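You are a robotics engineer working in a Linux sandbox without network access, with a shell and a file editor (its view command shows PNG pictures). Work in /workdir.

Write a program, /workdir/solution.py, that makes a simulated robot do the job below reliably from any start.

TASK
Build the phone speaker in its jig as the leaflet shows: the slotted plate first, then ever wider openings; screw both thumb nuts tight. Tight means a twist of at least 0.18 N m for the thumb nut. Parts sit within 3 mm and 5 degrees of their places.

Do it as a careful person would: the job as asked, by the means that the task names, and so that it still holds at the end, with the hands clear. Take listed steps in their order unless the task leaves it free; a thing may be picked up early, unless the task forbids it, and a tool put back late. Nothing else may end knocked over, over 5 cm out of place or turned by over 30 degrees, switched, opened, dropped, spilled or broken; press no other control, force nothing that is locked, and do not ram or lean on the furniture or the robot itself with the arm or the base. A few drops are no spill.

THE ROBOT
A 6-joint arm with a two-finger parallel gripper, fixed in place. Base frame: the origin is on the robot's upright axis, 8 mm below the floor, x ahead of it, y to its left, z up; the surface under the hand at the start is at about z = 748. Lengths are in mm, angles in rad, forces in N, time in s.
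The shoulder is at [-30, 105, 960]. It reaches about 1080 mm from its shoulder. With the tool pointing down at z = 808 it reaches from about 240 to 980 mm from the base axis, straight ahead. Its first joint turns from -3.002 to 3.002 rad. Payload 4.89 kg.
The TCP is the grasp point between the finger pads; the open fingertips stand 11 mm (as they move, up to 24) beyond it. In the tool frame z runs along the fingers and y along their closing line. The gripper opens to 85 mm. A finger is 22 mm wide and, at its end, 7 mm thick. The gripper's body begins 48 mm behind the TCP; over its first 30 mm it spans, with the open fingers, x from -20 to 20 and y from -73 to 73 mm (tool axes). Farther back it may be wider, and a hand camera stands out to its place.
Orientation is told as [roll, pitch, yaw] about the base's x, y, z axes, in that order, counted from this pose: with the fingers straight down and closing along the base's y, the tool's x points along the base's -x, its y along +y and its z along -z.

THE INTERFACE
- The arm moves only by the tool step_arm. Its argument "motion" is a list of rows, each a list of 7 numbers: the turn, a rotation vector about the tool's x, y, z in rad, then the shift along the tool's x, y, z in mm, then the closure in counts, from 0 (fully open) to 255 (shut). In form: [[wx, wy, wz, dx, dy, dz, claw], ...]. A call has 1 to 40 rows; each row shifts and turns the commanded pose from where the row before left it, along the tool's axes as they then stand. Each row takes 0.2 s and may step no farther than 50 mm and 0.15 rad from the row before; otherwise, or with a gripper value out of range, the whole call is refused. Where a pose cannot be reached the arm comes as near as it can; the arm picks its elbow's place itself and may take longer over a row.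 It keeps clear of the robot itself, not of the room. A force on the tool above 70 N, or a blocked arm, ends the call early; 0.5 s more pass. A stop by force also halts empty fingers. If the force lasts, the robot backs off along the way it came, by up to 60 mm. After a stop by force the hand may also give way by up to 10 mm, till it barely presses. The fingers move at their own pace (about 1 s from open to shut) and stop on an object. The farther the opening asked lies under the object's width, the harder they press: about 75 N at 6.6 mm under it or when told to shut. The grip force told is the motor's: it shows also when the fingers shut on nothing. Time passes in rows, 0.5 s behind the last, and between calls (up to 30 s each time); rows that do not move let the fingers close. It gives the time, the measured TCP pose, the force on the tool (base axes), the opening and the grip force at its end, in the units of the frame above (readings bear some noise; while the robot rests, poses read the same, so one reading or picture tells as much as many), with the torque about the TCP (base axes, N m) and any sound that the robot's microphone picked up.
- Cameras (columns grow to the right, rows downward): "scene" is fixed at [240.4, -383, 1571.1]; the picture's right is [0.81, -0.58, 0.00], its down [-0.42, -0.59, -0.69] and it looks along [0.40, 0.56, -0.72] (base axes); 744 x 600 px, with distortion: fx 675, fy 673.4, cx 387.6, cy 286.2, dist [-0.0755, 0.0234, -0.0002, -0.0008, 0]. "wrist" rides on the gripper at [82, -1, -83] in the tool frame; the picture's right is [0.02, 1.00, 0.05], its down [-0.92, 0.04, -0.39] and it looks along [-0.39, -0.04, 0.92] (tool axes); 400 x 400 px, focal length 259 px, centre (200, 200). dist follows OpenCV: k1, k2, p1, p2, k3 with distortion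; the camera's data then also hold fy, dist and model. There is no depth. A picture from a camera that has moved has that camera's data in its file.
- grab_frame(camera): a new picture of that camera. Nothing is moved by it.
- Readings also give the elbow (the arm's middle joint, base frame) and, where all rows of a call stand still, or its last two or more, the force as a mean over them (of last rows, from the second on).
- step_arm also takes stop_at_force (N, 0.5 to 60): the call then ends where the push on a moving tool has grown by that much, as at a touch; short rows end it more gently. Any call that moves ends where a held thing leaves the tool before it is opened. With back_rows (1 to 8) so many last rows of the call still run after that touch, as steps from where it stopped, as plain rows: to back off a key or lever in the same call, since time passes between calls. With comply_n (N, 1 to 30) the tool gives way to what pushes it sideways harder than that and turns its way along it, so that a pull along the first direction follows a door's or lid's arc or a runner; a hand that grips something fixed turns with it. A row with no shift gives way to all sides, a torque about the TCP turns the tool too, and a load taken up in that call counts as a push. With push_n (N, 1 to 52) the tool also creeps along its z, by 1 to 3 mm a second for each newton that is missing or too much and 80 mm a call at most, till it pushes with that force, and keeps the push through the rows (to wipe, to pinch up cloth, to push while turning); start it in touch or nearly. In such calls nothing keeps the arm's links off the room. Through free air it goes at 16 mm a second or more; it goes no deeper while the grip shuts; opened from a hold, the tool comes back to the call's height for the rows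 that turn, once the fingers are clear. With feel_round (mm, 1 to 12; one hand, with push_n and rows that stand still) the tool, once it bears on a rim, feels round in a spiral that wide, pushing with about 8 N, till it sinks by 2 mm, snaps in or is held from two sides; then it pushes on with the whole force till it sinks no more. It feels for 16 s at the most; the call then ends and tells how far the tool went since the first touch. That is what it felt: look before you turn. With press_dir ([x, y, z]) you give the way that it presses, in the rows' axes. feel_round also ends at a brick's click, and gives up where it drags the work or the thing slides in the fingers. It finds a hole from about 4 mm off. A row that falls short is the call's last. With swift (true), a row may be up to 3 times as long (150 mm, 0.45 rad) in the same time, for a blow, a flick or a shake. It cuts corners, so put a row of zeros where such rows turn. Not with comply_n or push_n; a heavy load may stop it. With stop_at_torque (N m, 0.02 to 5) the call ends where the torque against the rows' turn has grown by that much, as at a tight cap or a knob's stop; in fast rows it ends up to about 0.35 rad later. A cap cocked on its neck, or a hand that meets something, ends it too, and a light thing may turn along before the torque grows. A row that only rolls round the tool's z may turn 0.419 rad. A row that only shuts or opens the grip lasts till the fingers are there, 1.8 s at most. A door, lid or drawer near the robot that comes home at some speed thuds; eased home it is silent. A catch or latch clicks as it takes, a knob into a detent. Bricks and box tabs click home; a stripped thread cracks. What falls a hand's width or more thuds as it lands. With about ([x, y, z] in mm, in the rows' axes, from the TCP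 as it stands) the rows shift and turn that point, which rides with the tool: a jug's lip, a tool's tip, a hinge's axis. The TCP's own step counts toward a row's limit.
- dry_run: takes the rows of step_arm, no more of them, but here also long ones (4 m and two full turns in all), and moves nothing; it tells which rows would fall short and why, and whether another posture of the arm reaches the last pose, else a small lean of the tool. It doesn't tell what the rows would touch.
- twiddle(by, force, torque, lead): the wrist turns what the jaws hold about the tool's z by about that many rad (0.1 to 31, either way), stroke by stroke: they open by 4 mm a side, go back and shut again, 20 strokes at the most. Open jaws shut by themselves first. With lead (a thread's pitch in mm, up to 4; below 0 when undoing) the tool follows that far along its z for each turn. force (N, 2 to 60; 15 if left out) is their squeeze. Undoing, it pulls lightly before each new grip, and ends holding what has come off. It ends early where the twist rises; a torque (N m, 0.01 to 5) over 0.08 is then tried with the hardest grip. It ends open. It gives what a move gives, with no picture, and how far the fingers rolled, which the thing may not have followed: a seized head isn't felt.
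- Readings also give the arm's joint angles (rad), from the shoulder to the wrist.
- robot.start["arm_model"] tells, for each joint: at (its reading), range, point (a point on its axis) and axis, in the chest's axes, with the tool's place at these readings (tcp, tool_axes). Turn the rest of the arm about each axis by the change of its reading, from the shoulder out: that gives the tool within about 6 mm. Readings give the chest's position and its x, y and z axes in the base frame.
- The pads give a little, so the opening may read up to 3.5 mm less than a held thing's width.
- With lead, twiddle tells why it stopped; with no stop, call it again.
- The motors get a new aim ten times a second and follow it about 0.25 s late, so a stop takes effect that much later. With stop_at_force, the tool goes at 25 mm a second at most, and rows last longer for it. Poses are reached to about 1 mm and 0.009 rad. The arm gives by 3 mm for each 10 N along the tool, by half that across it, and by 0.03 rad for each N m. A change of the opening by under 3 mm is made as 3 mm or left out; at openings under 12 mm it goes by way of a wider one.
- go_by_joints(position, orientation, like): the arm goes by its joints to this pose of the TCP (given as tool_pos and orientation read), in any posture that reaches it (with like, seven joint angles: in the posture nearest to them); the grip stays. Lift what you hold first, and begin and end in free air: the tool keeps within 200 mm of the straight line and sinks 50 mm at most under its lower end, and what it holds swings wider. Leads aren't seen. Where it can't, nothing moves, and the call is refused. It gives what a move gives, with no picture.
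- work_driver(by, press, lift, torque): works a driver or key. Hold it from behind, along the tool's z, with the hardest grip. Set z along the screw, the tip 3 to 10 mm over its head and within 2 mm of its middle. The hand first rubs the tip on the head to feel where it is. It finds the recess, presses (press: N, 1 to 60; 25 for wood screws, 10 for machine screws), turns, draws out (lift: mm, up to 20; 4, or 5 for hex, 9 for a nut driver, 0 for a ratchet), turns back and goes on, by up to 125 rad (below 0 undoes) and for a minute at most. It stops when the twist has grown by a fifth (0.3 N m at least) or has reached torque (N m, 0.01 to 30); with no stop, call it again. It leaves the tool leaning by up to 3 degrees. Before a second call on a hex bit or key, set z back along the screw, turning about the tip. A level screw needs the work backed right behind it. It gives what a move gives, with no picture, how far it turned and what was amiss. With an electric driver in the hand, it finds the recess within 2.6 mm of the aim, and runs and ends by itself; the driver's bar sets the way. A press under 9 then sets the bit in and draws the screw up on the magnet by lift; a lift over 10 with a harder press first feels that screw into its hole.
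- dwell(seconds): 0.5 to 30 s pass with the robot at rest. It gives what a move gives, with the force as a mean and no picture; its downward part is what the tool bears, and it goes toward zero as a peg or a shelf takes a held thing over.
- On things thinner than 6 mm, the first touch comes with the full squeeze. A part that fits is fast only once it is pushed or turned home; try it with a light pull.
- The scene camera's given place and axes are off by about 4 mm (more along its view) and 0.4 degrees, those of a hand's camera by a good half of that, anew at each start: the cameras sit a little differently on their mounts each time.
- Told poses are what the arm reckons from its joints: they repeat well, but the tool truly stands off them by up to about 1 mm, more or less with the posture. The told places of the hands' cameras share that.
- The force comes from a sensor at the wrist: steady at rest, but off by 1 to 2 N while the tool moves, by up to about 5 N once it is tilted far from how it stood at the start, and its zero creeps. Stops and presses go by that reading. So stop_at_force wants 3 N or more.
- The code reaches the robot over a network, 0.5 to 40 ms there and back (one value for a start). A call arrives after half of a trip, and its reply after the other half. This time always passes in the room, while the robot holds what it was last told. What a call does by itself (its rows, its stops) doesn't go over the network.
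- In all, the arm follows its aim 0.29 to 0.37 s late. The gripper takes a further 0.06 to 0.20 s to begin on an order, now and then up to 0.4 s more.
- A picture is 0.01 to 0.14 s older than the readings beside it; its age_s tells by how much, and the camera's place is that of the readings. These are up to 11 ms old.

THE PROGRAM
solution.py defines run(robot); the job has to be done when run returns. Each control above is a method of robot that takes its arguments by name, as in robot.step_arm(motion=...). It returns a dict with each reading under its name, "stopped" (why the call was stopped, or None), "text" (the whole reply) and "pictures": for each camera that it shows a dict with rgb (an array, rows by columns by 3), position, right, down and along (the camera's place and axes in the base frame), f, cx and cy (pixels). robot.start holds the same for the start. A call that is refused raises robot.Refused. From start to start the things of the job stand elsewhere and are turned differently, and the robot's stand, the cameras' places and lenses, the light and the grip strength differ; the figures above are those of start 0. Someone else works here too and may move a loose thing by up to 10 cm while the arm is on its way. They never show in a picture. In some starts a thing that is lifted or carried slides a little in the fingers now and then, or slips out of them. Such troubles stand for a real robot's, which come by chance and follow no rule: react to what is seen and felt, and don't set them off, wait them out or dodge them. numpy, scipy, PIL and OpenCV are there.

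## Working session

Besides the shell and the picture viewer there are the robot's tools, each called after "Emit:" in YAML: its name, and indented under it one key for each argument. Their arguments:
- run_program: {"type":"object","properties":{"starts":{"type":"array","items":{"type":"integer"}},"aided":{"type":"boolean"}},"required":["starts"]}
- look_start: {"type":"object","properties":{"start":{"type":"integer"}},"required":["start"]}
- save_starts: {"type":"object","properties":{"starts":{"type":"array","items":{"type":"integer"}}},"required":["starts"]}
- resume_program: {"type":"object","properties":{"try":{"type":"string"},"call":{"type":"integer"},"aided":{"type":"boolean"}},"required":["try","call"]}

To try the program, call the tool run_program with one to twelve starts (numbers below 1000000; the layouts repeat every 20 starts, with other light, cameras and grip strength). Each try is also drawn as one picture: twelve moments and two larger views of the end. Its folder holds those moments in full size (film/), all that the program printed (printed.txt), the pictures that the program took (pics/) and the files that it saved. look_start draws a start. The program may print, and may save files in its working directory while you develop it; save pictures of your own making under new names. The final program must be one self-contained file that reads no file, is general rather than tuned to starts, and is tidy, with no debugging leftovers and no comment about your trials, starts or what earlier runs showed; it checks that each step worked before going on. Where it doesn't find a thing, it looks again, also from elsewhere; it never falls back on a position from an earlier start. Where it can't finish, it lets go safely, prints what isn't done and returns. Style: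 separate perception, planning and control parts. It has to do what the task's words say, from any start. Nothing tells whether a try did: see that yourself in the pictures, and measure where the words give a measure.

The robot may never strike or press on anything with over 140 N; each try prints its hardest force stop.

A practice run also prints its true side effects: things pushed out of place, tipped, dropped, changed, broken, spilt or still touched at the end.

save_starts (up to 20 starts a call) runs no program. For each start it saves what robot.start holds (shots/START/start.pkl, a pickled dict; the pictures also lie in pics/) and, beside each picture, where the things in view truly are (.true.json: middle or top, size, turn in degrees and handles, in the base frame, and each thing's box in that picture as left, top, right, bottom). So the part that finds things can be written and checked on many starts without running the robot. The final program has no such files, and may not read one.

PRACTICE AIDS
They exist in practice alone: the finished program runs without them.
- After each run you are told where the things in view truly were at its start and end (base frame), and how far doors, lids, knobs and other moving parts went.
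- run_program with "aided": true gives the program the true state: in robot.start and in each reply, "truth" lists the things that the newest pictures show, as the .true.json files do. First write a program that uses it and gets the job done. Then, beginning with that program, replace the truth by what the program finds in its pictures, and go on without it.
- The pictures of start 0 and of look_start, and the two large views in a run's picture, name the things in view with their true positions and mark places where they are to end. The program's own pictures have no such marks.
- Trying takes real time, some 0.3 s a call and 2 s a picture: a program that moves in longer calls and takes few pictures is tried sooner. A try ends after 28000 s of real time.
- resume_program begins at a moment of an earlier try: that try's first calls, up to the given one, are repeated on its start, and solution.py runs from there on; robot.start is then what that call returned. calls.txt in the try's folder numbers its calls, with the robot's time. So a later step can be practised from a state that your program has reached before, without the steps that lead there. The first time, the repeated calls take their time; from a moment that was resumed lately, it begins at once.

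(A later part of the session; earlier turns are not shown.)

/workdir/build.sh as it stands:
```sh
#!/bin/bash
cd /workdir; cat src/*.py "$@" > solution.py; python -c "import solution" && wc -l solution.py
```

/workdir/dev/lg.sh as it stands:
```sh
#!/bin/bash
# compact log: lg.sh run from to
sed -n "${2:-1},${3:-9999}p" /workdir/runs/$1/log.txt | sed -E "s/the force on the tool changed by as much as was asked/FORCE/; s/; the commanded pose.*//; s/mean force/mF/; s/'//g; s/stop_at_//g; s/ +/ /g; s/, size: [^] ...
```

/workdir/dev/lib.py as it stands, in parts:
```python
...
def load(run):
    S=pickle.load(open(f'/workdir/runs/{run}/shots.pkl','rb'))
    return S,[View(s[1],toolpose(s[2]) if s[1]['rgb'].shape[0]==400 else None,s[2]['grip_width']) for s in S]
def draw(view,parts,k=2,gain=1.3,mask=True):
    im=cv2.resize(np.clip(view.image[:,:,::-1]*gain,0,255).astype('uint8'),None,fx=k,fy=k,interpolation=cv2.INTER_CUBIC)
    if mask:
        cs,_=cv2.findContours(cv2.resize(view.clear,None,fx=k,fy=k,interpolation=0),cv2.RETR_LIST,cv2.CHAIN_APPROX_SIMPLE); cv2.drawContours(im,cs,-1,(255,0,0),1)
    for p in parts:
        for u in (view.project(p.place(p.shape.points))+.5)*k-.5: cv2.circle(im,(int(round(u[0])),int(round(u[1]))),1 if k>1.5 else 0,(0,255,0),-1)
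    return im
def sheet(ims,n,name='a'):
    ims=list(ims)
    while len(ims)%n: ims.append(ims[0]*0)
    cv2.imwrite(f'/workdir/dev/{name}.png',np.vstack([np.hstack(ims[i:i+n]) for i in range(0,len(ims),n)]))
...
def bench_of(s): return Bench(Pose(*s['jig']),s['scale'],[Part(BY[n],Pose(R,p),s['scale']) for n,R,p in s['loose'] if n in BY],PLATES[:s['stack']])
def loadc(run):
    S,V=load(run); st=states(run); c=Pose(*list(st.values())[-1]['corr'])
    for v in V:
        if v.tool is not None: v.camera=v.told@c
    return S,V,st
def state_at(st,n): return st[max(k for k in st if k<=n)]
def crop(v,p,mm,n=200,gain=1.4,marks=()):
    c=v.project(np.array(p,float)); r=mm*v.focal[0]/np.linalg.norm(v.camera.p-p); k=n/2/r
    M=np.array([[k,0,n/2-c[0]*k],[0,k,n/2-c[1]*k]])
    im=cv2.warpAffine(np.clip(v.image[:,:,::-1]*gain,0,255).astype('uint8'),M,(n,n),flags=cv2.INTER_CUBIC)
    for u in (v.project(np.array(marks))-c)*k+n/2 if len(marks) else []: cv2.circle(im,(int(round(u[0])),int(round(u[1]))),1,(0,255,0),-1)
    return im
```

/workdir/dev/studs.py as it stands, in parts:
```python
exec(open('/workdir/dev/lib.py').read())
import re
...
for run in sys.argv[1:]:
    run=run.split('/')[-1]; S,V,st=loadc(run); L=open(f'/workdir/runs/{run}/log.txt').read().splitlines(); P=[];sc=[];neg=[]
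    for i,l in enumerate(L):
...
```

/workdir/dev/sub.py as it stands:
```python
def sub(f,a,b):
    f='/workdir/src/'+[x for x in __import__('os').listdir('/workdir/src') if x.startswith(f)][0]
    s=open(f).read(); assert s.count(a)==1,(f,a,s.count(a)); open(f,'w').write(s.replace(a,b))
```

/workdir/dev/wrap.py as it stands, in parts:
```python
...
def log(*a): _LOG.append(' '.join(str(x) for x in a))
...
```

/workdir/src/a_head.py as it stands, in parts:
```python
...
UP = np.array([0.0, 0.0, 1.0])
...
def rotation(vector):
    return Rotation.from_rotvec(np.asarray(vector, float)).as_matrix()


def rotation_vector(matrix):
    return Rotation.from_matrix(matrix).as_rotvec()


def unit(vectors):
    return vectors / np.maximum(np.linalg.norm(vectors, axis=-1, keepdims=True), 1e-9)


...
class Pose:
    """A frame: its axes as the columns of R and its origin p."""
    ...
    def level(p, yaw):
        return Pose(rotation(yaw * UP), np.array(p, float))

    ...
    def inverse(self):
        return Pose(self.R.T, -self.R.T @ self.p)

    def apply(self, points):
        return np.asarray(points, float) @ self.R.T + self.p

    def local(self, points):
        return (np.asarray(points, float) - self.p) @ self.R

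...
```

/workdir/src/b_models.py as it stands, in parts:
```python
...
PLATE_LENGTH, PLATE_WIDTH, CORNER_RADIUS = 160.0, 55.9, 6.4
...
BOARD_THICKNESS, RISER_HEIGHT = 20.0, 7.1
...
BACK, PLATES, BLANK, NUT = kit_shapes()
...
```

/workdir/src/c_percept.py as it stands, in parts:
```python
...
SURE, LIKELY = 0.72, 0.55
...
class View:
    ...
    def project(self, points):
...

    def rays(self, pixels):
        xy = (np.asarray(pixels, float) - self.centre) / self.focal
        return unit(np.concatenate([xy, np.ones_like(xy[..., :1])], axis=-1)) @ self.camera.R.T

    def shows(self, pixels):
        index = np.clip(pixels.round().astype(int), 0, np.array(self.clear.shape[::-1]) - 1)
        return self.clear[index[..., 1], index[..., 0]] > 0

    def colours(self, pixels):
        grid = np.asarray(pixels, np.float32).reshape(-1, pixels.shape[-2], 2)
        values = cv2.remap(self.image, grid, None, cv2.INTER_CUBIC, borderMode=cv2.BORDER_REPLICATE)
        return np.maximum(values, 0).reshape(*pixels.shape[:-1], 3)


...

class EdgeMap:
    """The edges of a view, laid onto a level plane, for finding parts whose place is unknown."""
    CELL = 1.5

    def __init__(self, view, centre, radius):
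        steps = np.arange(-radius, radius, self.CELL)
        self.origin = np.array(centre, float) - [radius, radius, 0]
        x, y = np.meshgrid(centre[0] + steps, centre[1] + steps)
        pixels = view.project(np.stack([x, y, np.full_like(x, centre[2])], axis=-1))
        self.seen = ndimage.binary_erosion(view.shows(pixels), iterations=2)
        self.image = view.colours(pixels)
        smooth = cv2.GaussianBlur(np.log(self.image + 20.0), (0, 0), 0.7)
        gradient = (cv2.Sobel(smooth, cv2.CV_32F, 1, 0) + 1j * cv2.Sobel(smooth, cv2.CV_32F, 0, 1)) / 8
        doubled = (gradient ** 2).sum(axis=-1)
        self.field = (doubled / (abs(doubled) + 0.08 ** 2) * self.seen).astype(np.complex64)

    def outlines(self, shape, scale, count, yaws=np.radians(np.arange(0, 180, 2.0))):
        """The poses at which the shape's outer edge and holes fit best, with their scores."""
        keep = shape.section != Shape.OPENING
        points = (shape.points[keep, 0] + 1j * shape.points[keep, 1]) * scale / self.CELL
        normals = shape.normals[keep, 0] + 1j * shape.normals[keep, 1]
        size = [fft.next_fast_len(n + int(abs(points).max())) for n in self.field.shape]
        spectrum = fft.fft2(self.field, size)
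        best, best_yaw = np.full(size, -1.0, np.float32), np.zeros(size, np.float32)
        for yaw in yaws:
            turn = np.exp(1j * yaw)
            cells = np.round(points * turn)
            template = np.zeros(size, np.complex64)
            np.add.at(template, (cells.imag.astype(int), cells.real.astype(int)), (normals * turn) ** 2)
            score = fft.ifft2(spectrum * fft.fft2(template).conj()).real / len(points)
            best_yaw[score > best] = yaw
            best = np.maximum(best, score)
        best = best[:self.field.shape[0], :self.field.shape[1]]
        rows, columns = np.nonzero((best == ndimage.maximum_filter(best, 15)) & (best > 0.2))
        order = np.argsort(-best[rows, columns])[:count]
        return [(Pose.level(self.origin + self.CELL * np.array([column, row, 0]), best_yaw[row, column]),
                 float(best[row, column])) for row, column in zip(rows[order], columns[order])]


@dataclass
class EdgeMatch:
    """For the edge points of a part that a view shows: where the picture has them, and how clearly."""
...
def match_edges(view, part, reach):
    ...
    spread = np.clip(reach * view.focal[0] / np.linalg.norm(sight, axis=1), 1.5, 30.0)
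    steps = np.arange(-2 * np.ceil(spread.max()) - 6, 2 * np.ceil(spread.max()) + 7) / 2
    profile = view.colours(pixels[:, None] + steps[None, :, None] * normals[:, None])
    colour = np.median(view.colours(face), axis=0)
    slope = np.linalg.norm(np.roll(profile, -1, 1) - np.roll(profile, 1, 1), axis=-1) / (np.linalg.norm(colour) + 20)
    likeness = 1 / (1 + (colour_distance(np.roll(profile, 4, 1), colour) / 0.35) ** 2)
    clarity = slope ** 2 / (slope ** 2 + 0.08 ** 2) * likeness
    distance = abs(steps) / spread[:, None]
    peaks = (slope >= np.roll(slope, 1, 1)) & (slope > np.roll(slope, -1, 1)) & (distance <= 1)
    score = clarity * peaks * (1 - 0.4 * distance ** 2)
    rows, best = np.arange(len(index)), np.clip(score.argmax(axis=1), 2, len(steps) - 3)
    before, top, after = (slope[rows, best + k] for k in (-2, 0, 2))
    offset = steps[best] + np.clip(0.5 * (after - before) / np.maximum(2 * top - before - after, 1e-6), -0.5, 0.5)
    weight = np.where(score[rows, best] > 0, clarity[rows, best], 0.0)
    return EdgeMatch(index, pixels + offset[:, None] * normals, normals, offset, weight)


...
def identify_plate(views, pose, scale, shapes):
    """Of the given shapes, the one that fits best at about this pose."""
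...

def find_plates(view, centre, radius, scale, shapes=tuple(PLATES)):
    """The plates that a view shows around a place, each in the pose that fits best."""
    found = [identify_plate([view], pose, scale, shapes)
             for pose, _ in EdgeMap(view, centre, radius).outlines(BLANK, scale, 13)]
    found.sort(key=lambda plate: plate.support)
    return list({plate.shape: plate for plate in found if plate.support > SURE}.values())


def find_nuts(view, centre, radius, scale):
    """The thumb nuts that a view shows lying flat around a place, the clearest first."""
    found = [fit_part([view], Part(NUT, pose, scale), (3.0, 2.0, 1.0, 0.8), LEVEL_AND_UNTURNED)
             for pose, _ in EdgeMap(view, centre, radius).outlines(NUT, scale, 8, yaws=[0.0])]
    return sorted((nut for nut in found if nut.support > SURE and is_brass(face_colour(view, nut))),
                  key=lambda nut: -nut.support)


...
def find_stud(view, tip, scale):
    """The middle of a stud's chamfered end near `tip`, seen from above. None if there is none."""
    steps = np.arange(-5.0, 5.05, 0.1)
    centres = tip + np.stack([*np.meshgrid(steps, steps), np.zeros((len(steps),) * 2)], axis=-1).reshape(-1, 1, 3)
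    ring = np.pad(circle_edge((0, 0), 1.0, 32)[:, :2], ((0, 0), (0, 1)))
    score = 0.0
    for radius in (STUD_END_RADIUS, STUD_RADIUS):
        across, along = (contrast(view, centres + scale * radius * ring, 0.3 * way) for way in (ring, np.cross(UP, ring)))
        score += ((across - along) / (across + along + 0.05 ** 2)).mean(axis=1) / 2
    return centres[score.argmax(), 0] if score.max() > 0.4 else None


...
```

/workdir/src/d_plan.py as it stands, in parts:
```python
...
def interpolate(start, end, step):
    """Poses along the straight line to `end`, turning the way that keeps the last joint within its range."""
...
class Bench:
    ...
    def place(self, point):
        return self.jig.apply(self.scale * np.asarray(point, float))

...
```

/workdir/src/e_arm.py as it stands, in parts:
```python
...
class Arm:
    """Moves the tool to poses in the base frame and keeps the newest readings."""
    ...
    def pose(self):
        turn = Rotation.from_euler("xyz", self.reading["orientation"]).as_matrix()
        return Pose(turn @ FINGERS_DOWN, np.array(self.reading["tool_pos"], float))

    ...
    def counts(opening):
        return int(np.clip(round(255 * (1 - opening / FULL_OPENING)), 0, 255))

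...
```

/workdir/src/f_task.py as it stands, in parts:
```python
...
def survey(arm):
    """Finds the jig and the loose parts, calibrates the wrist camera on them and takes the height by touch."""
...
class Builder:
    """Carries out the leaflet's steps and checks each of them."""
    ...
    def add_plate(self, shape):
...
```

View /workdir/dev/a.png

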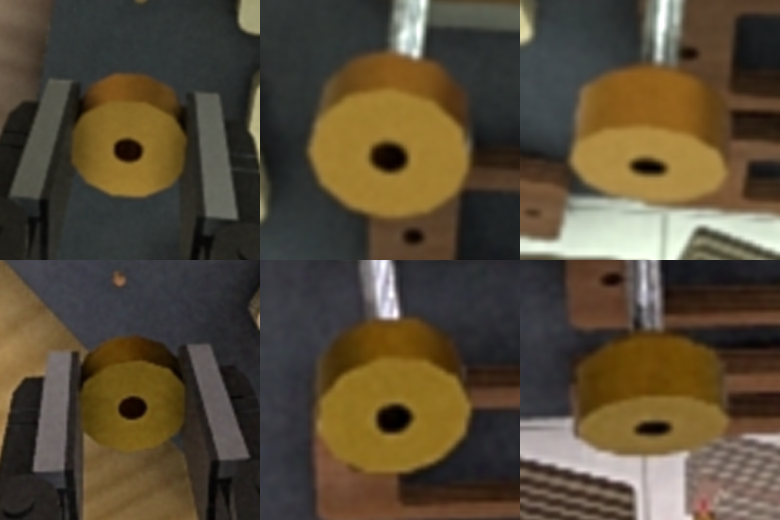

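```bash
cd /workdir; cat > dev/drop.py <<'E'


# ---- practice only: lets each carried part go once, at a random row of its trip ----
_DROP = dict(armed=False, done={}, rng=None)
_move0 = Arm.move
def _move(self, *waypoints, step=35.0, **options):
    if not (_DROP['armed'] and len(waypoints) == 5): return _move0(self, *waypoints, step=step, **options)
    _DROP['armed'] = False
    if _DROP['rng'] is None: _DROP['rng'] = np.random.default_rng(int(abs(self.aim.p).sum() * 1000))
    poses = [self.aim]
    for waypoint in waypoints: poses += interpolate(poses[-1], waypoint, step)
    ch = [a.inverse() @ b for a, b in zip(poses, poses[1:])]
    rows = [[*rotation_vector(c.R).tolist(), *c.p.tolist(), self.claw] for c in ch] + [[0] * 6 + [self.claw] for _ in range(3)]
    k = int(_DROP['rng'].integers(3, min(36, len(rows) - 2)))
    self.claw = self.counts(self.opening + 14)
    for r in rows[k:]: r[6] = self.claw
    self.reading = dict(self.robot.step_arm(motion=rows[:k + 3]), stopped=f'DROPPED row {k} of {len(ch)}')
    self.aim = self.pose
    return False
Arm.move = _move
def _arm_drop(name, key):
    f = getattr(Builder, name)
    def g(self, held, *a):
        k = (held.shape.name, a)
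        _DROP['done'][k] = _DROP['done'].get(k, 0) + 1
        _DROP['armed'] = _DROP['done'][k] <= DROPS[key]
        return f(self, held, *a)
    setattr(Builder, name, g)
_arm_drop('lower_onto_studs', 0); _arm_drop('start_thread', 1)
DROPS = [1, 1]
E
cat > dev/x5.py <<'E'
def run(robot):
    arm = Arm(robot); B = Builder(arm, survey(arm))
    for shape in PLATES[len(B.bench.stack):]: B.add_plate(shape)
E
./build.sh dev/drop.py dev/x5.py dev/wrap.py; nproc
```

```text
1308 solution.py
2
```

Emit:
run_program:
  starts: [112,113,114,115,116,117,118,119]
  aided: true

```text
start 112: the program ran to its end; ended at 174 s after 94 calls; force stops 0; side effects: speaker plate1 was dropped, not set down; picture: runs/014_start112/film.png
truly, at the start (base frame, mm): phone slot plate middle [771.0, 40.0, 778.0], turned -91.0 degrees; horn plate middle [696.0, -342.0, 776.0], turned 88.0 degrees; horn plate middle [599.0, 95.0, 776.0], turned 66.0 degrees; horn plate middle [746.0, -154.0, 776.0], turned 87.0 degrees; horn plate middle [530.0, -288.0, 776.0], turned -111.0 degrees; horn plate middle [670.0, 78.0, 776.0], turned -111.0 degrees; horn plate middle [613.0, -325.0, 776.0], turned -91.0 degrees; horn plate middle [640.0, -115.0, 776.0], turned -108.0 degrees; thumb nut middle [646.0, 215.0, 772.0], turned 81.0 degrees; thumb nut middle [525.0, -439.0, 772.0], turned -84.0 degrees; speaker back middle [554.0, -97.0, 811.0], turned -101.0 degrees; grey project board middle [641.0, -114.0, 759.0], turned -101.0 degrees; speaker leaflet middle [881.0, -159.0, 878.0], turned -101.0 degrees
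truly, at the end (base frame, mm): phone slot plate middle [554.0, -97.0, 783.0], turned -100.0 degrees; horn plate middle [669.0, -248.0, 778.0], turned 83.0 degrees; horn plate middle [599.0, 95.0, 776.0], turned 66.0 degrees; horn plate middle [746.0, -154.0, 776.0], turned 87.0 degrees; horn plate middle [530.0, -288.0, 776.0], turned -111.0 degrees; horn plate middle [670.0, 78.0, 776.0], turned -111.0 degrees; horn plate middle [614.0, -325.0, 776.0], turned -92.0 degrees; horn plate middle [625.0, -117.0, 775.0], turned -97.0 degrees; thumb nut middle [646.0, 215.0, 772.0], turned 81.0 degrees; thumb nut middle [525.0, -439.0, 772.0], turned -84.0 degrees; red tape gun middle [641.0, 601.0, 775.0], turned 24.0 degrees
, line 1097, in add_plate
    part = self.search(shape, near)
  File "solution.py", line 1289, in g
    try: r = f(*a, **k)
             ~^^^^^^^^^
  File "solution.py", line 961, in search
    raise StepFailed(f"the {shape.name} was not found")
<run_path>.StepFailed: the horn plate 1 was not found

start 113: the program ran to its end; ended at 170 s after 88 calls; force stops 0; side effects: speaker board is still touched; speaker plate0 was dropped, not set down; picture: runs/014_start113/film.png
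truly, at the start (base frame, mm): phone slot plate middle [855.0, 161.0, 764.0], turned -87.0 degrees; horn plate middle [800.0, -240.0, 762.0], turned 80.0 degrees; horn plate middle [644.0, 165.0, 762.0], turned 70.0 degrees; horn plate middle [827.0, -40.0, 762.0], turned 70.0 degrees; horn plate middle [734.0, -4.0, 762.0], turned 93.0 degrees; horn plate middle [756.0, 165.0, 762.0], turned 88.0 degrees; horn plate middle [689.0, -233.0, 762.0], turned 66.0 degrees; horn plate middle [592.0, -191.0, 761.0], turned 88.0 degrees; thumb nut middle [736.0, 271.0, 758.0], turned 72.0 degrees; thumb nut middle [607.0, -349.0, 758.0], turned -4.0 degrees
truly, at the end (base frame, mm): 
                          ~~~~~~~~~~~^^^^^^^
  File "solution.py", line 1289, in g
    try: r = f(*a, **k)
             ~^^^^^^^^^
  File "solution.py", line 1112, in add_plate
    raise StepFailed(f"the {shape.name} could not be put on")
<run_path>.StepFailed: the slotted plate could not be put on

start 114: the program ran to its end; ended at 346 s after 191 calls; force stops 0; side effects: speaker board is still touched; picture: runs/014_start114/film.png
truly, at the start (base frame, mm): phone slot plate middle [534.0, -289.0, 773.0], turned 77.0 degrees; horn plate middle [720.0, -312.0, 772.0], turned -97.0 degrees; horn plate middle [604.0, 95.0, 772.0], turned -100.0 degrees; horn plate middle [756.0, -112.0, 772.0], turned 81.0 degrees; horn plate middle [710.0, 83.0, 772.0], turned 106.0 degrees; horn plate middle [788.0, 63.0, 772.0], turned -79.0 degrees; horn plate middle [628.0, -312.0, 772.0], turned -100.0 degrees; horn plate middle [669.0, -118.0, 772.0], turned -100.0 degrees; thumb nut middle [694.0, 189.0, 767.0], turned -174.0 degrees; thumb nut middle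 [539.0, -417.0, 767.0], turned 35.0 degrees
truly, at the end (base frame, mm): phone slot plate middle [570.0, -101.0, 778.0], turned 80.0 degrees; horn plate middle [570.0, -101.0, 788.0], turned -100.0 degrees; horn plate middle [570.0, -101.0, 797.0], turned -100.0 degrees; horn plate middle [624.0, -107.0, 773.0], turned 80.0 degrees; horn plate middle [710.0, 83.0, 772.0], turned 106.0 degrees; horn plate middle [788.0, 63.0, 772.0], turned -79.0 degrees; horn plate middle [628.0, -312.0, 772.0], turned -100.0 degrees; horn plate middle [674.0, -118.0, 772.0], turned -100.0 degrees; thumb nut middle [694.0, 189.0, 767.0], turned -174.0 degrees; thumb nut middle [539.0, -417.0, 767.0], turned 35.0 degrees; grey project board middle [657.0, -116.0, 755.0], turned -100.0 degrees; speaker back middle [571.0, -101.0, 806.0], turned -100.0 degrees; speaker leaflet middle [925.0, -44.0, 874.0], turned -102.0 degrees
                           ~~~~~~~~~~~^^^^^^^
  File "solution.py", line 1289, in g
    try: r = f(*a, **k)
             ~^^^^^^^^^
  File "solution.py", line 1112, in add_plate
    raise StepFailed(f"the {shape.name} could not be put on")
<run_path>.StepFailed: the horn plate 3 could not be put on

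start 115: the program ran to its end; ended at 244 s after 131 calls; force stops 0; side effects: the hand isn't clear of speaker plate0; picture: runs/014_start115/film.png
truly, at the start (base frame, mm): phone slot plate middle [740.0, -293.0, 769.0], turned -98.0 degrees; horn plate middle [755.0, 77.0, 768.0], turned 96.0 degrees; horn plate middle [667.0, 90.0, 768.0], turned 87.0 degrees; horn plate middle [861.0, -117.0, 768.0], turned -82.0 degrees; horn plate middle [623.0, -309.0, 768.0], turned 67.0 degrees; horn plate middle [880.0, 85.0, 768.0], turned 71.0 degrees; horn plate middle [832.0, -327.0, 768.0], turned -96.0 degrees; horn plate middle [758.0, -115.0, 768.0], turned -97.0 degrees; thumb nut middle [753.0, 232.0, 763.0], turned -161.0 degrees; thumb nut middle [645.0, -418.0, 763.0], turned 98.0 degrees; speaker back middle [658.0, -103.0, 803.0], turned -97.0 degrees
truly, at the end (base frame, mm): phone slot plate middle [659.0, -104.0, 774.0], turned 83.0 degrees; horn plate middle [582.0, -62.0, 751.0], turned 83.0 degrees; horn plate middle [667.0, 90.0, 768.0], turned 87.0 degrees; horn plate middle [861.0, -117.0, 768.0], turned -82.0 degrees; horn plate middle [623.0, -309.0, 768.0], turned 67.0 degrees; horn plate middle [880.0, 85.0, 768.0], turned 71.0 degrees; horn plate middle [832.0, -327.0, 768.0], turned -96.0 degrees; horn plate middle [763.0, -117.0, 768.0], turned -100.0 degrees; thumb nut middle [753.0, 232.0, 763.0], turned -161.0 degrees; thumb nut middle [645.0, -418.0, 763.0], turned 98.0 degrees; speaker back middle [659.0, -103.0, 803.0], turned -97.0 degrees; grey project board middle [746.0, -113.0, 751.0], turned -97.0 degrees; speaker leaflet middle [999.0, -134.0, 870.0], turned -99.0 degrees
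                           ~~~~~~~~~~~^^^^^^^
  File "solution.py", line 1289, in g
    try: r = f(*a, **k)
             ~^^^^^^^^^
  File "solution.py", line 1112, in add_plate
    raise StepFailed(f"the {shape.name} could not be put on")
<run_path>.StepFailed: the horn plate 1 could not be put on

start 116: the program ran to its end; ended at 566 s after 368 calls; force stops 0; side effects: none; picture: runs/014_start116/film.png
truly, at the start (base frame, mm): phone slot plate middle [737.0, 176.0, 780.0], turned -89.0 degrees; horn plate middle [826.0, -207.0, 779.0], turned 87.0 degrees; horn plate middle [824.0, -7.0, 779.0], turned -83.0 degrees; horn plate middle [825.0, 164.0, 779.0], turned -94.0 degrees; horn plate middle [661.0, -216.0, 779.0], turned 76.0 degrees; horn plate middle [638.0, 197.0, 779.0], turned -99.0 degrees; horn plate middle [744.0, -208.0, 779.0], turned -89.0 degrees; horn plate middle [747.0, -16.0, 779.0], turned -89.0 degrees; thumb nut middle [690.0, 318.0, 774.0], turned -166.0 degrees; thumb nut middle [719.0, -318.0, 774.0], turned 10.0 degrees; speaker back middle [652.0, -17.0, 812.0], turned -89.0 degrees; grey project board middle [736.0, -16.0, 762.0], turned -89.0 degrees
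truly, at the end (base frame, mm): phone slot plate middle [651.0, -17.0, 785.0], turned 91.0 degrees; horn plate middle [652.0, -17.0, 794.0], turned 91.0 degrees; horn plate middle [652.0, -17.0, 803.0], turned -89.0 degrees; horn plate middle [651.0, -17.0, 811.0], turned -89.0 degrees; horn plate middle [651.0, -17.0, 819.0], turned 91.0 degrees; horn plate middle [652.0, -17.0, 828.0], turned -89.0 degrees; horn plate middle [652.0, -17.0, 836.0], turned -89.0 degrees; horn plate middle [652.0, -17.0, 845.0], turned 90.0 degrees; thumb nut middle [690.0, 318.0, 774.0], turned -166.0 degrees; speaker back middle [652.0, -17.0, 812.0], turned -89.0 degrees; grey project board middle [736.0, -16.0, 762.0], turned -89.0 degrees; speaker leaflet middle [994.0, 6.0, 882.0], turned -90.0 degrees

start 117: the program ran to its end; ended at 330 s after 200 calls; force stops 0; side effects: speaker plate2 was dropped, not set down; picture: runs/014_start117/film.png
truly, at the start (base frame, mm): phone slot plate middle [627.0, 249.0, 780.0], turned 80.0 degrees; horn plate middle [815.0, 7.0, 779.0], turned 82.0 degrees; horn plate middle [827.0, -169.0, 779.0], turned -90.0 degrees; horn plate middle [822.0, 229.0, 779.0], turned 78.0 degrees; horn plate middle [635.0, -170.0, 779.0], turned -90.0 degrees; horn plate middle [738.0, 222.0, 779.0], turned -89.0 degrees; horn plate middle [731.0, -170.0, 779.0], turned -90.0 degrees; horn plate middle [736.0, 33.0, 779.0], turned -90.0 degrees; thumb nut middle [672.0, 378.0, 774.0], turned 114.0 degrees; thumb nut middle [661.0, -301.0, 774.0], turned 125.0 degrees; speaker back middle [636.0, 33.0, 814.0], turned -90.0 degrees; grey project board middle [725.0, 33.0, 762.0], turned -90.0 degrees
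truly, at the end (base frame, mm): phone slot plate middle [635.0, 32.0, 785.0], turned -89.0 degrees; horn plate middle [635.0, 32.0, 796.0], turned 90.0 degrees; horn plate middle [635.0, 33.0, 804.0], turned -89.0 degrees; horn plate middle [636.0, 33.0, 813.0], turned 90.0 degrees; horn plate middle [661.0, 40.0, 842.0], turned -66.0 degrees; horn plate middle [738.0, 222.0, 779.0], turned -89.0 degrees; horn plate middle [731.0, -170.0, 779.0], turned -90.0 degrees; horn plate middle [736.0, 33.0, 779.0], turned -90.0 degrees; thumb nut middle [672.0, 378.0, 774.0], turned 114.0 degrees; thumb nut middle [661.0, -301.0, 774.0], turned 125.0 degrees
, line 1097, in add_plate
    part = self.search(shape, near)
  File "solution.py", line 1289, in g
    try: r = f(*a, **k)
             ~^^^^^^^^^
  File "solution.py", line 961, in search
    raise StepFailed(f"the {shape.name} was not found")
<run_path>.StepFailed: the horn plate 4 was not found

start 118: the program ran to its end; ended at 433 s after 269 calls; force stops 0; side effects: speaker plate5 was dropped, not set down; picture: runs/014_start118/film.png
truly, at the start (base frame, mm): phone slot plate middle [639.0, -199.0, 765.0], turned -95.0 degrees; horn plate middle [744.0, -237.0, 766.0], turned 49.0 degrees; horn plate middle [555.0, -590.0, 766.0], turned 56.0 degrees; horn plate middle [690.0, -463.0, 766.0], turned -130.0 degrees; horn plate middle [479.0, -569.0, 766.0], turned 57.0 degrees; horn plate middle [390.0, -516.0, 765.0], turned -141.0 degrees; horn plate middle [804.0, -298.0, 766.0], turned 58.0 degrees; horn plate middle [613.0, -408.0, 766.0], turned -129.0 degrees; thumb nut middle [773.0, -104.0, 761.0], turned 110.0 degrees; thumb nut middle [388.0, -629.0, 761.0],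 turned 157.0 degrees; speaker back middle [536.0, -346.0, 800.0], turned -129.0 degrees; grey project board middle [604.0, -401.0, 749.0], turned -129.0 degrees
truly, at the end (base frame, mm): phone slot plate middle [536.0, -346.0, 772.0], turned 51.0 degrees; horn plate middle [536.0, -346.0, 782.0], turned 51.0 degrees; horn plate middle [537.0, -346.0, 791.0], turned 51.0 degrees; horn plate middle [537.0, -345.0, 800.0], turned -129.0 degrees; horn plate middle [536.0, -346.0, 808.0], turned 51.0 degrees; horn plate middle [483.0, -297.0, 751.0], turned -129.0 degrees; horn plate middle [804.0, -298.0, 766.0], turned 58.0 degrees; horn plate middle [585.0, -388.0, 763.0], turned -129.0 degrees; thumb nut middle [773.0, -104.0, 761.0], turned 110.0 degrees; speaker back middle [536.0, -346.0, 800.0], turned -129.0 degrees; grey project board middle [604.0, -401.0, 749.0], turned -129.0 degrees; speaker leaflet middle [780.0, -586.0, 868.0], turned -128.0 degrees
                           ~~~~~~~~~~~^^^^^^^
  File "solution.py", line 1289, in g
    try: r = f(*a, **k)
             ~^^^^^^^^^
  File "solution.py", line 1112, in add_plate
    raise StepFailed(f"the {shape.name} could not be put on")
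<run_path>.StepFailed: the horn plate 5 could not be put on

start 119: the program ran to its end; ended at 232 s after 136 calls; force stops 0; side effects: none; picture: runs/014_start119/film.png
truly, at the start (base frame, mm): phone slot plate middle [734.0, 61.0, 769.0], turned -83.0 degrees; horn plate middle [704.0, -131.0, 767.0], turned 90.0 degrees; horn plate middle [719.0, 254.0, 767.0], turned 76.0 degrees; horn plate middle [617.0, -114.0, 767.0], turned -108.0 degrees; horn plate middle [827.0, 65.0, 767.0], turned -105.0 degrees; horn plate middle [807.0, 273.0, 767.0], turned -92.0 degrees; horn plate middle [804.0, -117.0, 767.0], turned 98.0 degrees; horn plate middle [628.0, 250.0, 766.0], turned -95.0 degrees; thumb nut middle [708.0, 376.0, 763.0], turned -53.0 degrees; thumb nut middle [663.0, -263.0, 763.0], turned -92.0 degrees; speaker back middle [634.0, 76.0, 802.0], turned -92.0 degrees
truly, at the end (base frame, mm): phone slot plate middle [634.0, 75.0, 773.0], turned -92.0 degrees; horn plate middle [633.0, 75.0, 784.0], turned 88.0 degrees; horn plate middle [681.0, 136.0, 777.0], turned 89.0 degrees; horn plate middle [617.0, -114.0, 767.0], turned -108.0 degrees; horn plate middle [827.0, 65.0, 767.0], turned -105.0 degrees; horn plate middle [807.0, 273.0, 767.0], turned -92.0 degrees; horn plate middle [804.0, -117.0, 767.0], turned 98.0 degrees; horn plate middle [627.0, 250.0, 766.0], turned -95.0 degrees; thumb nut middle [708.0, 376.0, 763.0], turned -53.0 degrees; thumb nut middle [663.0, -263.0, 763.0], turned -92.0 degrees
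, line 1097, in add_plate
    part = self.search(shape, near)
  File "solution.py", line 1289, in g
    try: r = f(*a, **k)
             ~^^^^^^^^^
  File "solution.py", line 961, in search
    raise StepFailed(f"the {shape.name} was not found")
<run_path>.StepFailed: the horn plate 2 was not found
```

```bash
cd /workdir; python - <<'E'
exec(open('/workdir/dev/lib.py').read())
for r in range(112,120):
    S,V=load(f'014_start{r}'); o=[]; hist={}
    for s in S:
        for t in s[3] or []:
            if 'slot' in t['name']:
                e=(t['yaw'],t['tilt'])
                if not o or abs(o[-1][0]-e[0])>3 or abs(o[-1][1]-e[1])>3: o.append(e)
    print(r,o)
ims=[]
for r in (112,113,114,115,117,118,119):
    run=f'014_start{r}'; S,V=load(run); L=open(f'runs/{run}/log.txt').read().splitlines()
    i=max(i for i,l in enumerate(L) if 'DROPPED' in l); j=next(j for j in range(i,len(L)) if L[j].startswith('>> search')); k=int(next(l for l in L[j:] if ' shot ' in l).split()[2])
    im=draw(V[k],[],1,1.3,False)[0:300,50:350].copy(); cv2.putText(im,f'{r} s{k}',(5,15),0,.5,(0,255,255)); ims.append(im)
sheet(ims,4)
E
```

```text
112 [(-91.0, 0), (-94.0, 6), (-101.0, 0)]
113 [(-87.0, 0)]
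114 [(77.0, 0), (-116.0, 180), (80.0, 178)]
115 [(-98.0, 0), (-90.0, 180), (83.0, 179)]
116 [(-89.0, 0), (-83.0, 164), (92.0, 178)]
117 [(80.0, 0), (-41.0, 8), (-90.0, 0)]
118 [(-95.0, 4), (-87.0, 170), (51.0, 178)]
119 [(-83.0, 0), (-92.0, 0)]
```

View /workdir/dev/a.png

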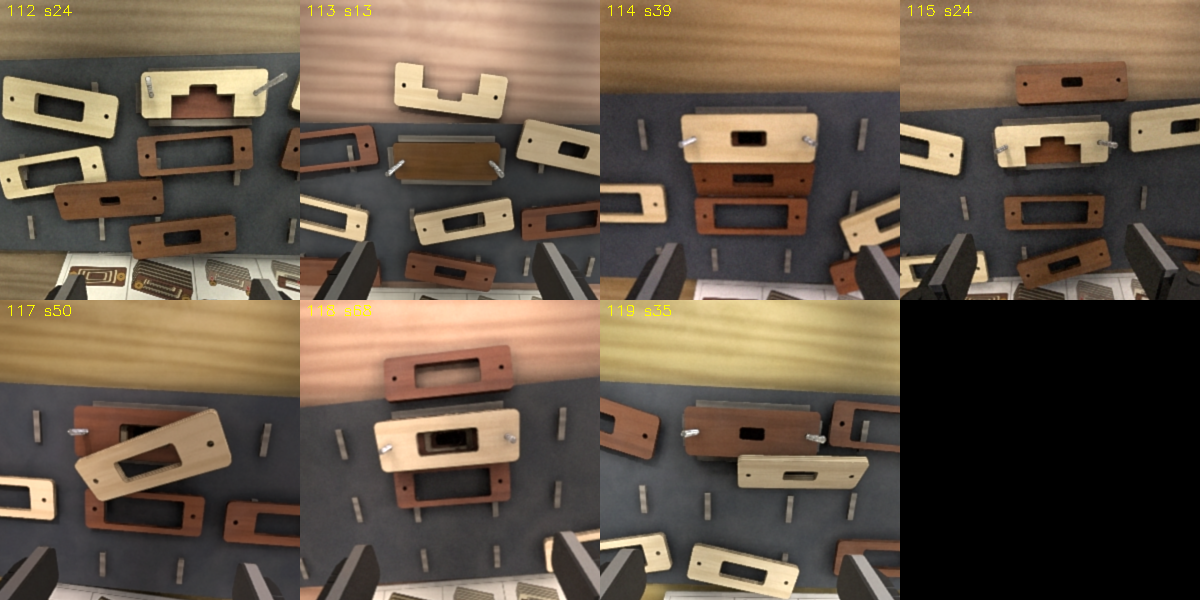

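```bash
cd /workdir; sed -i "s/out.append('\\\\n     '+l.replace('FAILED ','')+f' #{n} s{shot} l{i}')/out.append('['+' '.join(l.replace('FAILED ','').replace('the ','').split()[1:])[:30].replace('lower_onto_studs ','')+f' s{shot} l{i}]')/" dev/sum.py; python dev/sum.py runs/014_* | sed -E 's/\[DROPPED[^]]*\] NOT-SEATED/D/g'; for r in 113 115; do n=$(grep -n '!! pick' runs/014_start$r/log.txt | tail -5 | head -1 | cut -d: -f1); dev/lg.sh 014_start$r $((n-9)) $n 140 | grep -v "^>>"| sed -E 's/ t[0-9.]+//; s/ T\[[^]]*\]//'; done
```

```text
== 014_start112 real 183. |0 D |1 SOUND:[-0.05,0.09,0.02] w68.3 g0.1 heard: thud D [search horn plate 1 was not fo s32 l166]
== 014_start113 real 165. |0 SOUND:[-0.05,0.01,0.04] w29.2 g0.1 heard: thud D stop#42 [pick something is in fingers'  s15 l80] stop#51 [pick something is in fingers'  s19 l102] stop#60 [pick something is in fingers'  s23 l124] stop#69 [pick something is in fingers'  s27 l146] stop#78 [pick something is in fingers'  s31 l168] stop#88 [pick something is in fingers'  s35 l191]
== 014_start114 real 359. |0 D stop#44 |1 SOUND: heard: thud [DROPPED row 1 s21 l131] |2 D |3 D stop#139 [pick something is in fingers'  s42 l282] stop#149 [pick something is in fingers'  s46 l305] stop#158 [pick something is in fingers'  s50 l327] stop#168 [pick something is in fingers'  s54 l350] stop#179 [pick something is in fingers'  s59 l374] stop#191 [pick something is in fingers'  s64 l399]
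== 014_start115 real 238. |0 D |1 D stop#84 [pick something is in fingers'  s26 l164] stop#95 [pick something is in fingers'  s31 l188] stop#104 [pick something is in fingers'  s35 l210] [refit horn plate 1 is no longe s39 l231] stop#122 [pick something is in fingers'  s43 l254] stop#131 [pick something is in fingers'  s47 l276]
== 014_start116 real 593. |0 D stop#42 [pick something is in fingers'  s15 l80] stop#51 [pick something is in fingers'  s19 l102] stop#62 h(-0.1 0.1 -1.0 p-0.0 s0.60)#66 h(0.4 -0.2 0.0 p-0.2 s0.58)#74 |1 D |2 D |3 SOUND:T[-0.02,0.07,0.0] w66.0 g0.2 heard: thud D stop#181 |4 SOUND:] T[0.03,0.1,0.0] w66.0 g0.2 heard: thud D |5 SOUND:[-0.08,0.05,0.01] w66.0 g0.2 heard: thud D |6 SOUND:T[0.01,-0.02,0.0] w66.0 g0.1 heard: thud D stop#310 h(-0.5 -0.2 3.0 p-0.5 s0.83)#316 |7 stop#334 D stop#351
== 014_start117 real 335. |0 D |1 SOUND:T[0.01,0.04,0.01] w69.2 g0.1 heard: thud D |2 [DROPPED row 1 s32 l222] |3 D |4 D [search horn plate 4 was not fo s58 l377]
== 014_start118 real 461. |0 D h(0.5 0.1 1.9 p2.2 s0.91)#46 h(-0.1 0.2 0.0 p2.3 s0.90)#50 |1 D h(0.6 0.3 0.0 p-0.1 s0.62)#84 h(-0.7 -0.1 0.1 p-0.4 s0.67)#92 |2 D |3 SOUND: T[0.05,0.04,0.0] w68.7 g0.0 heard: thud D stop#163 |4 D stop#203 |5 stop#222 D stop#239 [pick something is in fingers'  s70 l487] [refit horn plate 5 is no longe s73 l502] [refit horn plate 5 is no longe s76 l518] [refit horn plate 5 is no longe s79 l534] [refit horn plate 5 is no longe s82 l550] [refit horn plate 5 is no longe s85 l566]
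== 014_start119 real 253. |0 D stop#42 |1 SOUND:T[0.06,0.02,0.02] w67.2 g0.1 heard: thud D |2 D [search horn plate 2 was not fo s43 l250]
 #48 shot 18 wrist
<< refit <slotted plate [540.97 3.27 743.68] rv[-1.19 -0.01] yaw 74.36 s0.98> 
<< choose_grasp <grasp [547.47 -23.65 743.96] rv[1.19 0.01] yaw -105.64 w27.0 o39.0 d14.6 c3.0> 
 #49 step8 p[546.1,-23.6,797.3] o[-0.023,-0.002,1.297] F[0.0,-0.4,0.3] w39.4 g0.1 
 #50 shot 19 wrist
<< refit <slotted plate [540.98 3.21 743.78] rv[-0.67 0.1 ] yaw 74.36 s0.98> 
 #51 step9 {force: 5} p[545.9,-24.0,763.4] o[-0.012,0.002,1.297] F[-3.1,1.0,2.1] w38.6 g0.1 stopped in row 9: FORCE
!! pick FAILED something is in the fingers way
 #92 shot 30 wrist
<< refit <horn plate 1 [580.16 -61.37 753.87] rv[-18.76 -0.58] yaw 82.98 s0.95> 
<< choose_grasp <grasp [583.76 -32.13 754.17] rv[18.76 0.58] yaw -97.02 w54.9 o66.9 d11.8 c2.0> 
 #93 step9 p[568.0,-31.1,798.7] o[-0.323,-0.007,1.454] F[0.4,0.5,-0.2] w67.1 g0.0 
 #94 shot 31 wrist
<< refit <horn plate 1 [580.65 -61.33 754.33] rv[-21.97 0.03] yaw 82.88 s0.92> 
 #95 step9 {force: 5} p[579.2,-32.1,766.6] o[-0.365,0.002,1.449] F[0.2,0.7,1.6] w67.1 g0.4 stopped in row 9: FORC
!! pick FAILED something is in the fingers way
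```

```bash
cd /workdir; python - <<'E'
exec(open('dev/sub.py').read())
s=open('src/c_percept.py').read()
a=s.index('class EdgeMap:'); b=s.index('@dataclass\nclass EdgeMatch')
s=s[:a]+'''class EdgeMap:
    """The edges of a view, laid onto a level plane, for finding parts whose place is unknown."""

    def __init__(self, view, centre, radius, cell=1.5):
        self.cell = cell
        self.places = level_grid(centre, radius, cell)
        pixels = view.project(self.places)
        seen = ndimage.binary_erosion(view.shows(pixels), iterations=2)
        smooth = cv2.GaussianBlur(np.log(view.colours(pixels) + 20.0), (0, 0), 0.7)
        gradient = (cv2.Sobel(smooth, cv2.CV_32F, 1, 0) + 1j * cv2.Sobel(smooth, cv2.CV_32F, 0, 1)) / 8
        doubled = (gradient ** 2).sum(axis=-1)
        directions = (doubled / (abs(doubled) + 0.08 ** 2) * seen).astype(np.complex64)
        self.spectrum = fft.fft2(directions, [fft.next_fast_len(n + int(PLATE_LENGTH / 2 / cell)) for n in seen.shape])

    def scores(self, points, normals):
        """For each place, how well the edges agree with an outline that is centred there."""
        cells = np.round(points / self.cell).astype(int)
        template = np.zeros_like(self.spectrum)
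        np.add.at(template, (cells[:, 1], cells[:, 0]), (normals[:, 0] + 1j * normals[:, 1]) ** 2)
        scores = fft.ifft2(self.spectrum * fft.fft2(template).conj()).real / len(points)
        return scores[:len(self.places), :len(self.places)]

    def outlines(self, shape, scale, count, yaws=np.radians(np.arange(0, 180, 2.0))):
        """The level poses at which the shape's edges fit best."""
        turns = [rotation(yaw * UP).T for yaw in yaws]
        scores = np.array([self.scores(scale * shape.points @ turn, shape.normals @ turn) for turn in turns])
        return [Pose.level(self.places[row, column], yaws[scores[:, row, column].argmax()])
                for row, column in peaks(scores.max(axis=0), 15, count)]


'''+s[b:]
s=s.replace('for pose, _ in EdgeMap','for pose in EdgeMap')
s=s.replace('''class EdgeMap:''','''def level_grid(centre, radius, cell):
    x, y = np.meshgrid(*[np.arange(-radius, radius, cell)] * 2)
    return np.stack([x, y, np.zeros_like(x)], axis=-1) + centre


def peaks(scores, window, count):
    """The indices of the highest local maxima."""
    index = np.argwhere((scores == ndimage.maximum_filter(scores, window)) & (scores > 0.2))
    return index[np.argsort(-scores[tuple(index.T)])[:count]]


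class EdgeMap:''')
s=s.replace('''    peaks = (slope >=''','''    crests = (slope >=''').replace('clarity * peaks *','clarity * crests *')
s=s.replace('''    def rays(self, pixels):
        xy = (np.asarray(pixels, float) - self.centre) / self.focal
        return unit(np.concatenate([xy, np.ones_like(xy[..., :1])], axis=-1)) @ self.camera.R.T
''','''    def cast(self, points, height):
        """Where the lines of sight through these points meet a level plane."""
        sight = points - self.camera.p
        return self.camera.p + sight * (height - self.camera.p[2]) / sight[..., 2:]
''')
s=s.replace('''    steps = np.arange(-5.0, 5.05, 0.1)
    centres = tip + np.stack([*np.meshgrid(steps, steps), np.zeros((len(steps),) * 2)], axis=-1).reshape(-1, 1, 3)
''','''    centres = level_grid(tip, 5.0, 0.1).reshape(-1, 1, 3)
''')
a=s.index('def find_plates('); b=s.index('def find_nuts(')
s=s[:a]+'''def level_poses(view, centre, radius, scale):
    """Poses around a place at which the view may show a plate lying flat."""
    return EdgeMap(view, centre, radius).outlines(BLANK, scale, 13)


def leaning_poses(view, centre, radius, scale):
    """Poses around a place at which the view may show a plate leaning on something."""
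    edges = EdgeMap(view, centre, radius, cell=2.5)
    stances = [Pose(rotation([0, pitch, 0]) @ rotation([roll, 0, 0]), height * UP) for pitch, roll, height in product(
        (0.0, 0.3, -0.3, 0.55, -0.55, 0.75, -0.75), (0.0, 0.5, -0.5, 0.8, -0.8), (-5, 20, 45, 70, 90))
        if height + BOARD_THICKNESS > 40 * abs(pitch)]
    turns = [Pose.level(centre, yaw) for yaw in np.radians(np.arange(0, 180, 3.0))]

    def outline(pose):
        points, ahead = (view.cast(pose.apply(scale * BLANK.points + step * np.cross(UP, BLANK.normals)), centre[2])
                         for step in (0, 1))
        return points - points.mean(axis=0), unit(np.cross(ahead - points, UP))

    scores, choices = [], []
    for turn in turns:
        by_stance = np.array([edges.scores(*outline(turn @ stance)) for stance in stances])
        scores.append(by_stance.max(axis=0))
        choices.append(by_stance.argmax(axis=0))
    for k, row, column in peaks(np.array(scores), 5, 40):
        seen = view.camera.local(outline(turns[k] @ stances[choices[k][row, column]])[0] + edges.places[row, column])
        _, vectors, shifts, _ = cv2.solvePnPGeneric(scale * BLANK.points, seen[:, :2] / seen[:, 2:], np.eye(3), None,
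                                                    flags=cv2.SOLVEPNP_IPPE)
        for vector, shift in zip(vectors, shifts):
            if np.isfinite(vector).all():
                yield view.camera @ Pose(rotation(vector.ravel()), shift.ravel())


def find_plates(view, poses, scale, shapes=tuple(PLATES), needed=SURE):
    """The plates that a view shows at about these poses, each in the pose that fits best."""
    found = sorted((identify_plate([view], pose, scale, shapes) for pose in poses), key=lambda plate: plate.support)
    return list({plate.shape: plate for plate in found if plate.support > needed}.values())


'''+s[b:]
open('src/c_percept.py','w').write(s)
E
cat > dev/lean.py <<'E'
exec(open('/workdir/dev/lib.py').read())
import re
ims=[]
for run in sys.argv[1:]:
    run=run.split('/')[-1]; S,V,st=loadc(run); L=open(f'/workdir/runs/{run}/log.txt').read().splitlines()
    for i,l in enumerate(L):
        if not(l.startswith('!!') and 'DROPPED' in l and 'lower' in l): continue
        j=next((j for j in range(i,len(L)) if L[j].startswith(('>> search','>> add_'))),None)
        if j is None or 'add_' in L[j]: continue
        n,k=map(int,re.match(r'  #(\d+) shot (\d+)',next(l for l in L[j:] if ' shot ' in l)).groups())
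        b=bench_of(state_at(st,n)); sh=PLATES[len(b.stack)]; v=V[k]
        near=np.array([float(x) for x in re.findall(r'-?\d+\.\d*',L[j])][:3]); near[2]=b.board_height
        t0=time.time(); f=[p for p in find_plates(v,leaning_poses(v,near,200.,b.scale),b.scale,needed=0.4) if p.shape is sh]; dt=time.time()-t0
        g=[p.support for h in (40,-10,15) for p in find_plates(v,level_poses(v,near+h*UP,330.,b.scale),b.scale,needed=0.4) if p.shape is sh]
        o='none'
        if f:
            p=f[0]; c=p.place([0,0,-sh.thickness/2]); t=min((t for t in S[k][3] if 'plate' in t['name']),key=lambda t:np.linalg.norm(t['centre']-c))
            o='s%.2f err %.0f tilt %.0f/%d'%(p.support,np.linalg.norm(t['centre']-c),np.degrees(p.pose.tilt),min(t['tilt'],180-t['tilt']))
        print(run[-3:],k,sh.name[-1],o,'lvl %.2f'%max(g,default=0),'%.0fs'%dt,end=' | ')
    print()
E
python dev/lean.py runs/014_start11[2-6] > dev/o1.txt & python dev/lean.py runs/014_start11[7-9] > dev/o2.txt; wait; cat dev/o1.txt dev/o2.txt
```

```text
112 13 e s0.96 err 1 tilt 6/6 lvl 0.95 7s | 112 24 1 s0.65 err 3 tilt 8/16 lvl 0.67 7s | 
117 13 e s0.99 err 1 tilt 10/8 lvl 0.99 7s | 117 24 1 s1.00 err 2 tilt 5/4 lvl 1.00 7s | 117 39 3 s0.98 err 2 tilt 1/0 lvl 0.99 7s | 117 50 4 none lvl 0.00 7s | 
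118 13 e s0.86 err 3 tilt 14/10 lvl 0.87 7s | 118 24 1 s0.95 err 1 tilt 5/0 lvl 0.95 7s | 118 35 2 s0.91 err 4 tilt 2/0 lvl 0.91 7s | 118 46 3 s0.98 err 1 tilt 10/9 lvl 0.98 6s | 118 57 4 s1.00 err 1 tilt 21/23 lvl 1.00 6s | 118 68 5 s0.89 err 2 tilt 23/25 lvl 0.89 7s | 
119 13 e s0.40 err 69 tilt 20/7 lvl 1.00 6s | 119 24 1 s1.00 err 2 tilt 5/4 lvl 1.00 6s | 119 35 2 s0.47 err 13 tilt 28/0 lvl 0.47 7s | Traceback (most recent call last):
  File "/workdir/dev/lean.py", line 17, in <module>
    p=f[0]; c=p.place([0,0,-sh.thickness/2]); t=min((t for t in S[k][3] if 'plate' in t['name']),key=lambda t:np.linalg.norm(t['centre']-c))
                                                ~~~^^^^^^^^^^^^^^^^^^^^^^^^^^^^^^^^^^^^^^^^^^^^^^^^^^^^^^^^^^^^^^^^^^^^^^^^^^^^^^^^^^^^^^^^^
ValueError: min() iterable argument is empty
```

```bash
cd /workdir; cat > dev/lean2.py <<'E'
exec(open('/workdir/dev/lib.py').read())
ims=[]
for run,k,c in (('014_start112',24,[669,-248,778]),('014_start117',50,[661,40,842]),('014_start119',35,[681,136,777])):
    S,V,st=loadc(run); b=bench_of(state_at(st,S[k][0])); v=V[k]; sh=PLATES[len(b.stack)]
    near=v.cast(v.camera.apply([0,-.25,1]),b.board_height)
    P=list(leaning_poses(v,near,200.,b.scale))
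    d=[np.linalg.norm(v.project(p.p)-v.project(np.array(c,float))) for p in P]
    print(run,[(i//2,round(x)) for i,x in enumerate(d) if x<14 and i%2==0],[t['tilt'] for s in S[k:k+3] for t in s[3] if np.linalg.norm(np.array(t['centre'])-c)<3])
    i=int(np.argmin(d)); print('  ',P[i].p,np.degrees(P[i].tilt),[round(identify_plate([v],p,b.scale,[sh]).support,2) for p,x in zip(P,d) if x<14])
    ims.append(crop(v,c,110,330,1.2,marks=P[i].apply(b.scale*BLANK.points)))
sheet(ims,3)
E
python dev/lean2.py
```

```text
014_start112 [(5, 1)] [16, 16, 16]
   [ 669.83 -248.47  778.46] 16.084825119527718 [0.66, 0.51, 0.3]
014_start117 [(0, 3), (2, 6), (4, 9), (12, 12), (13, 9)] [25, 25, 25]
   [660.38  39.19 858.03] 28.768224855195456 [0.61, 0.33, 0.59, 0.37, 0.21, 0.31, 0.28]
014_start119 [(0, 4)] [42, 42, 42]
   [673.62 129.23 802.78] 66.46173323096177 [0.51, 0.44]
```

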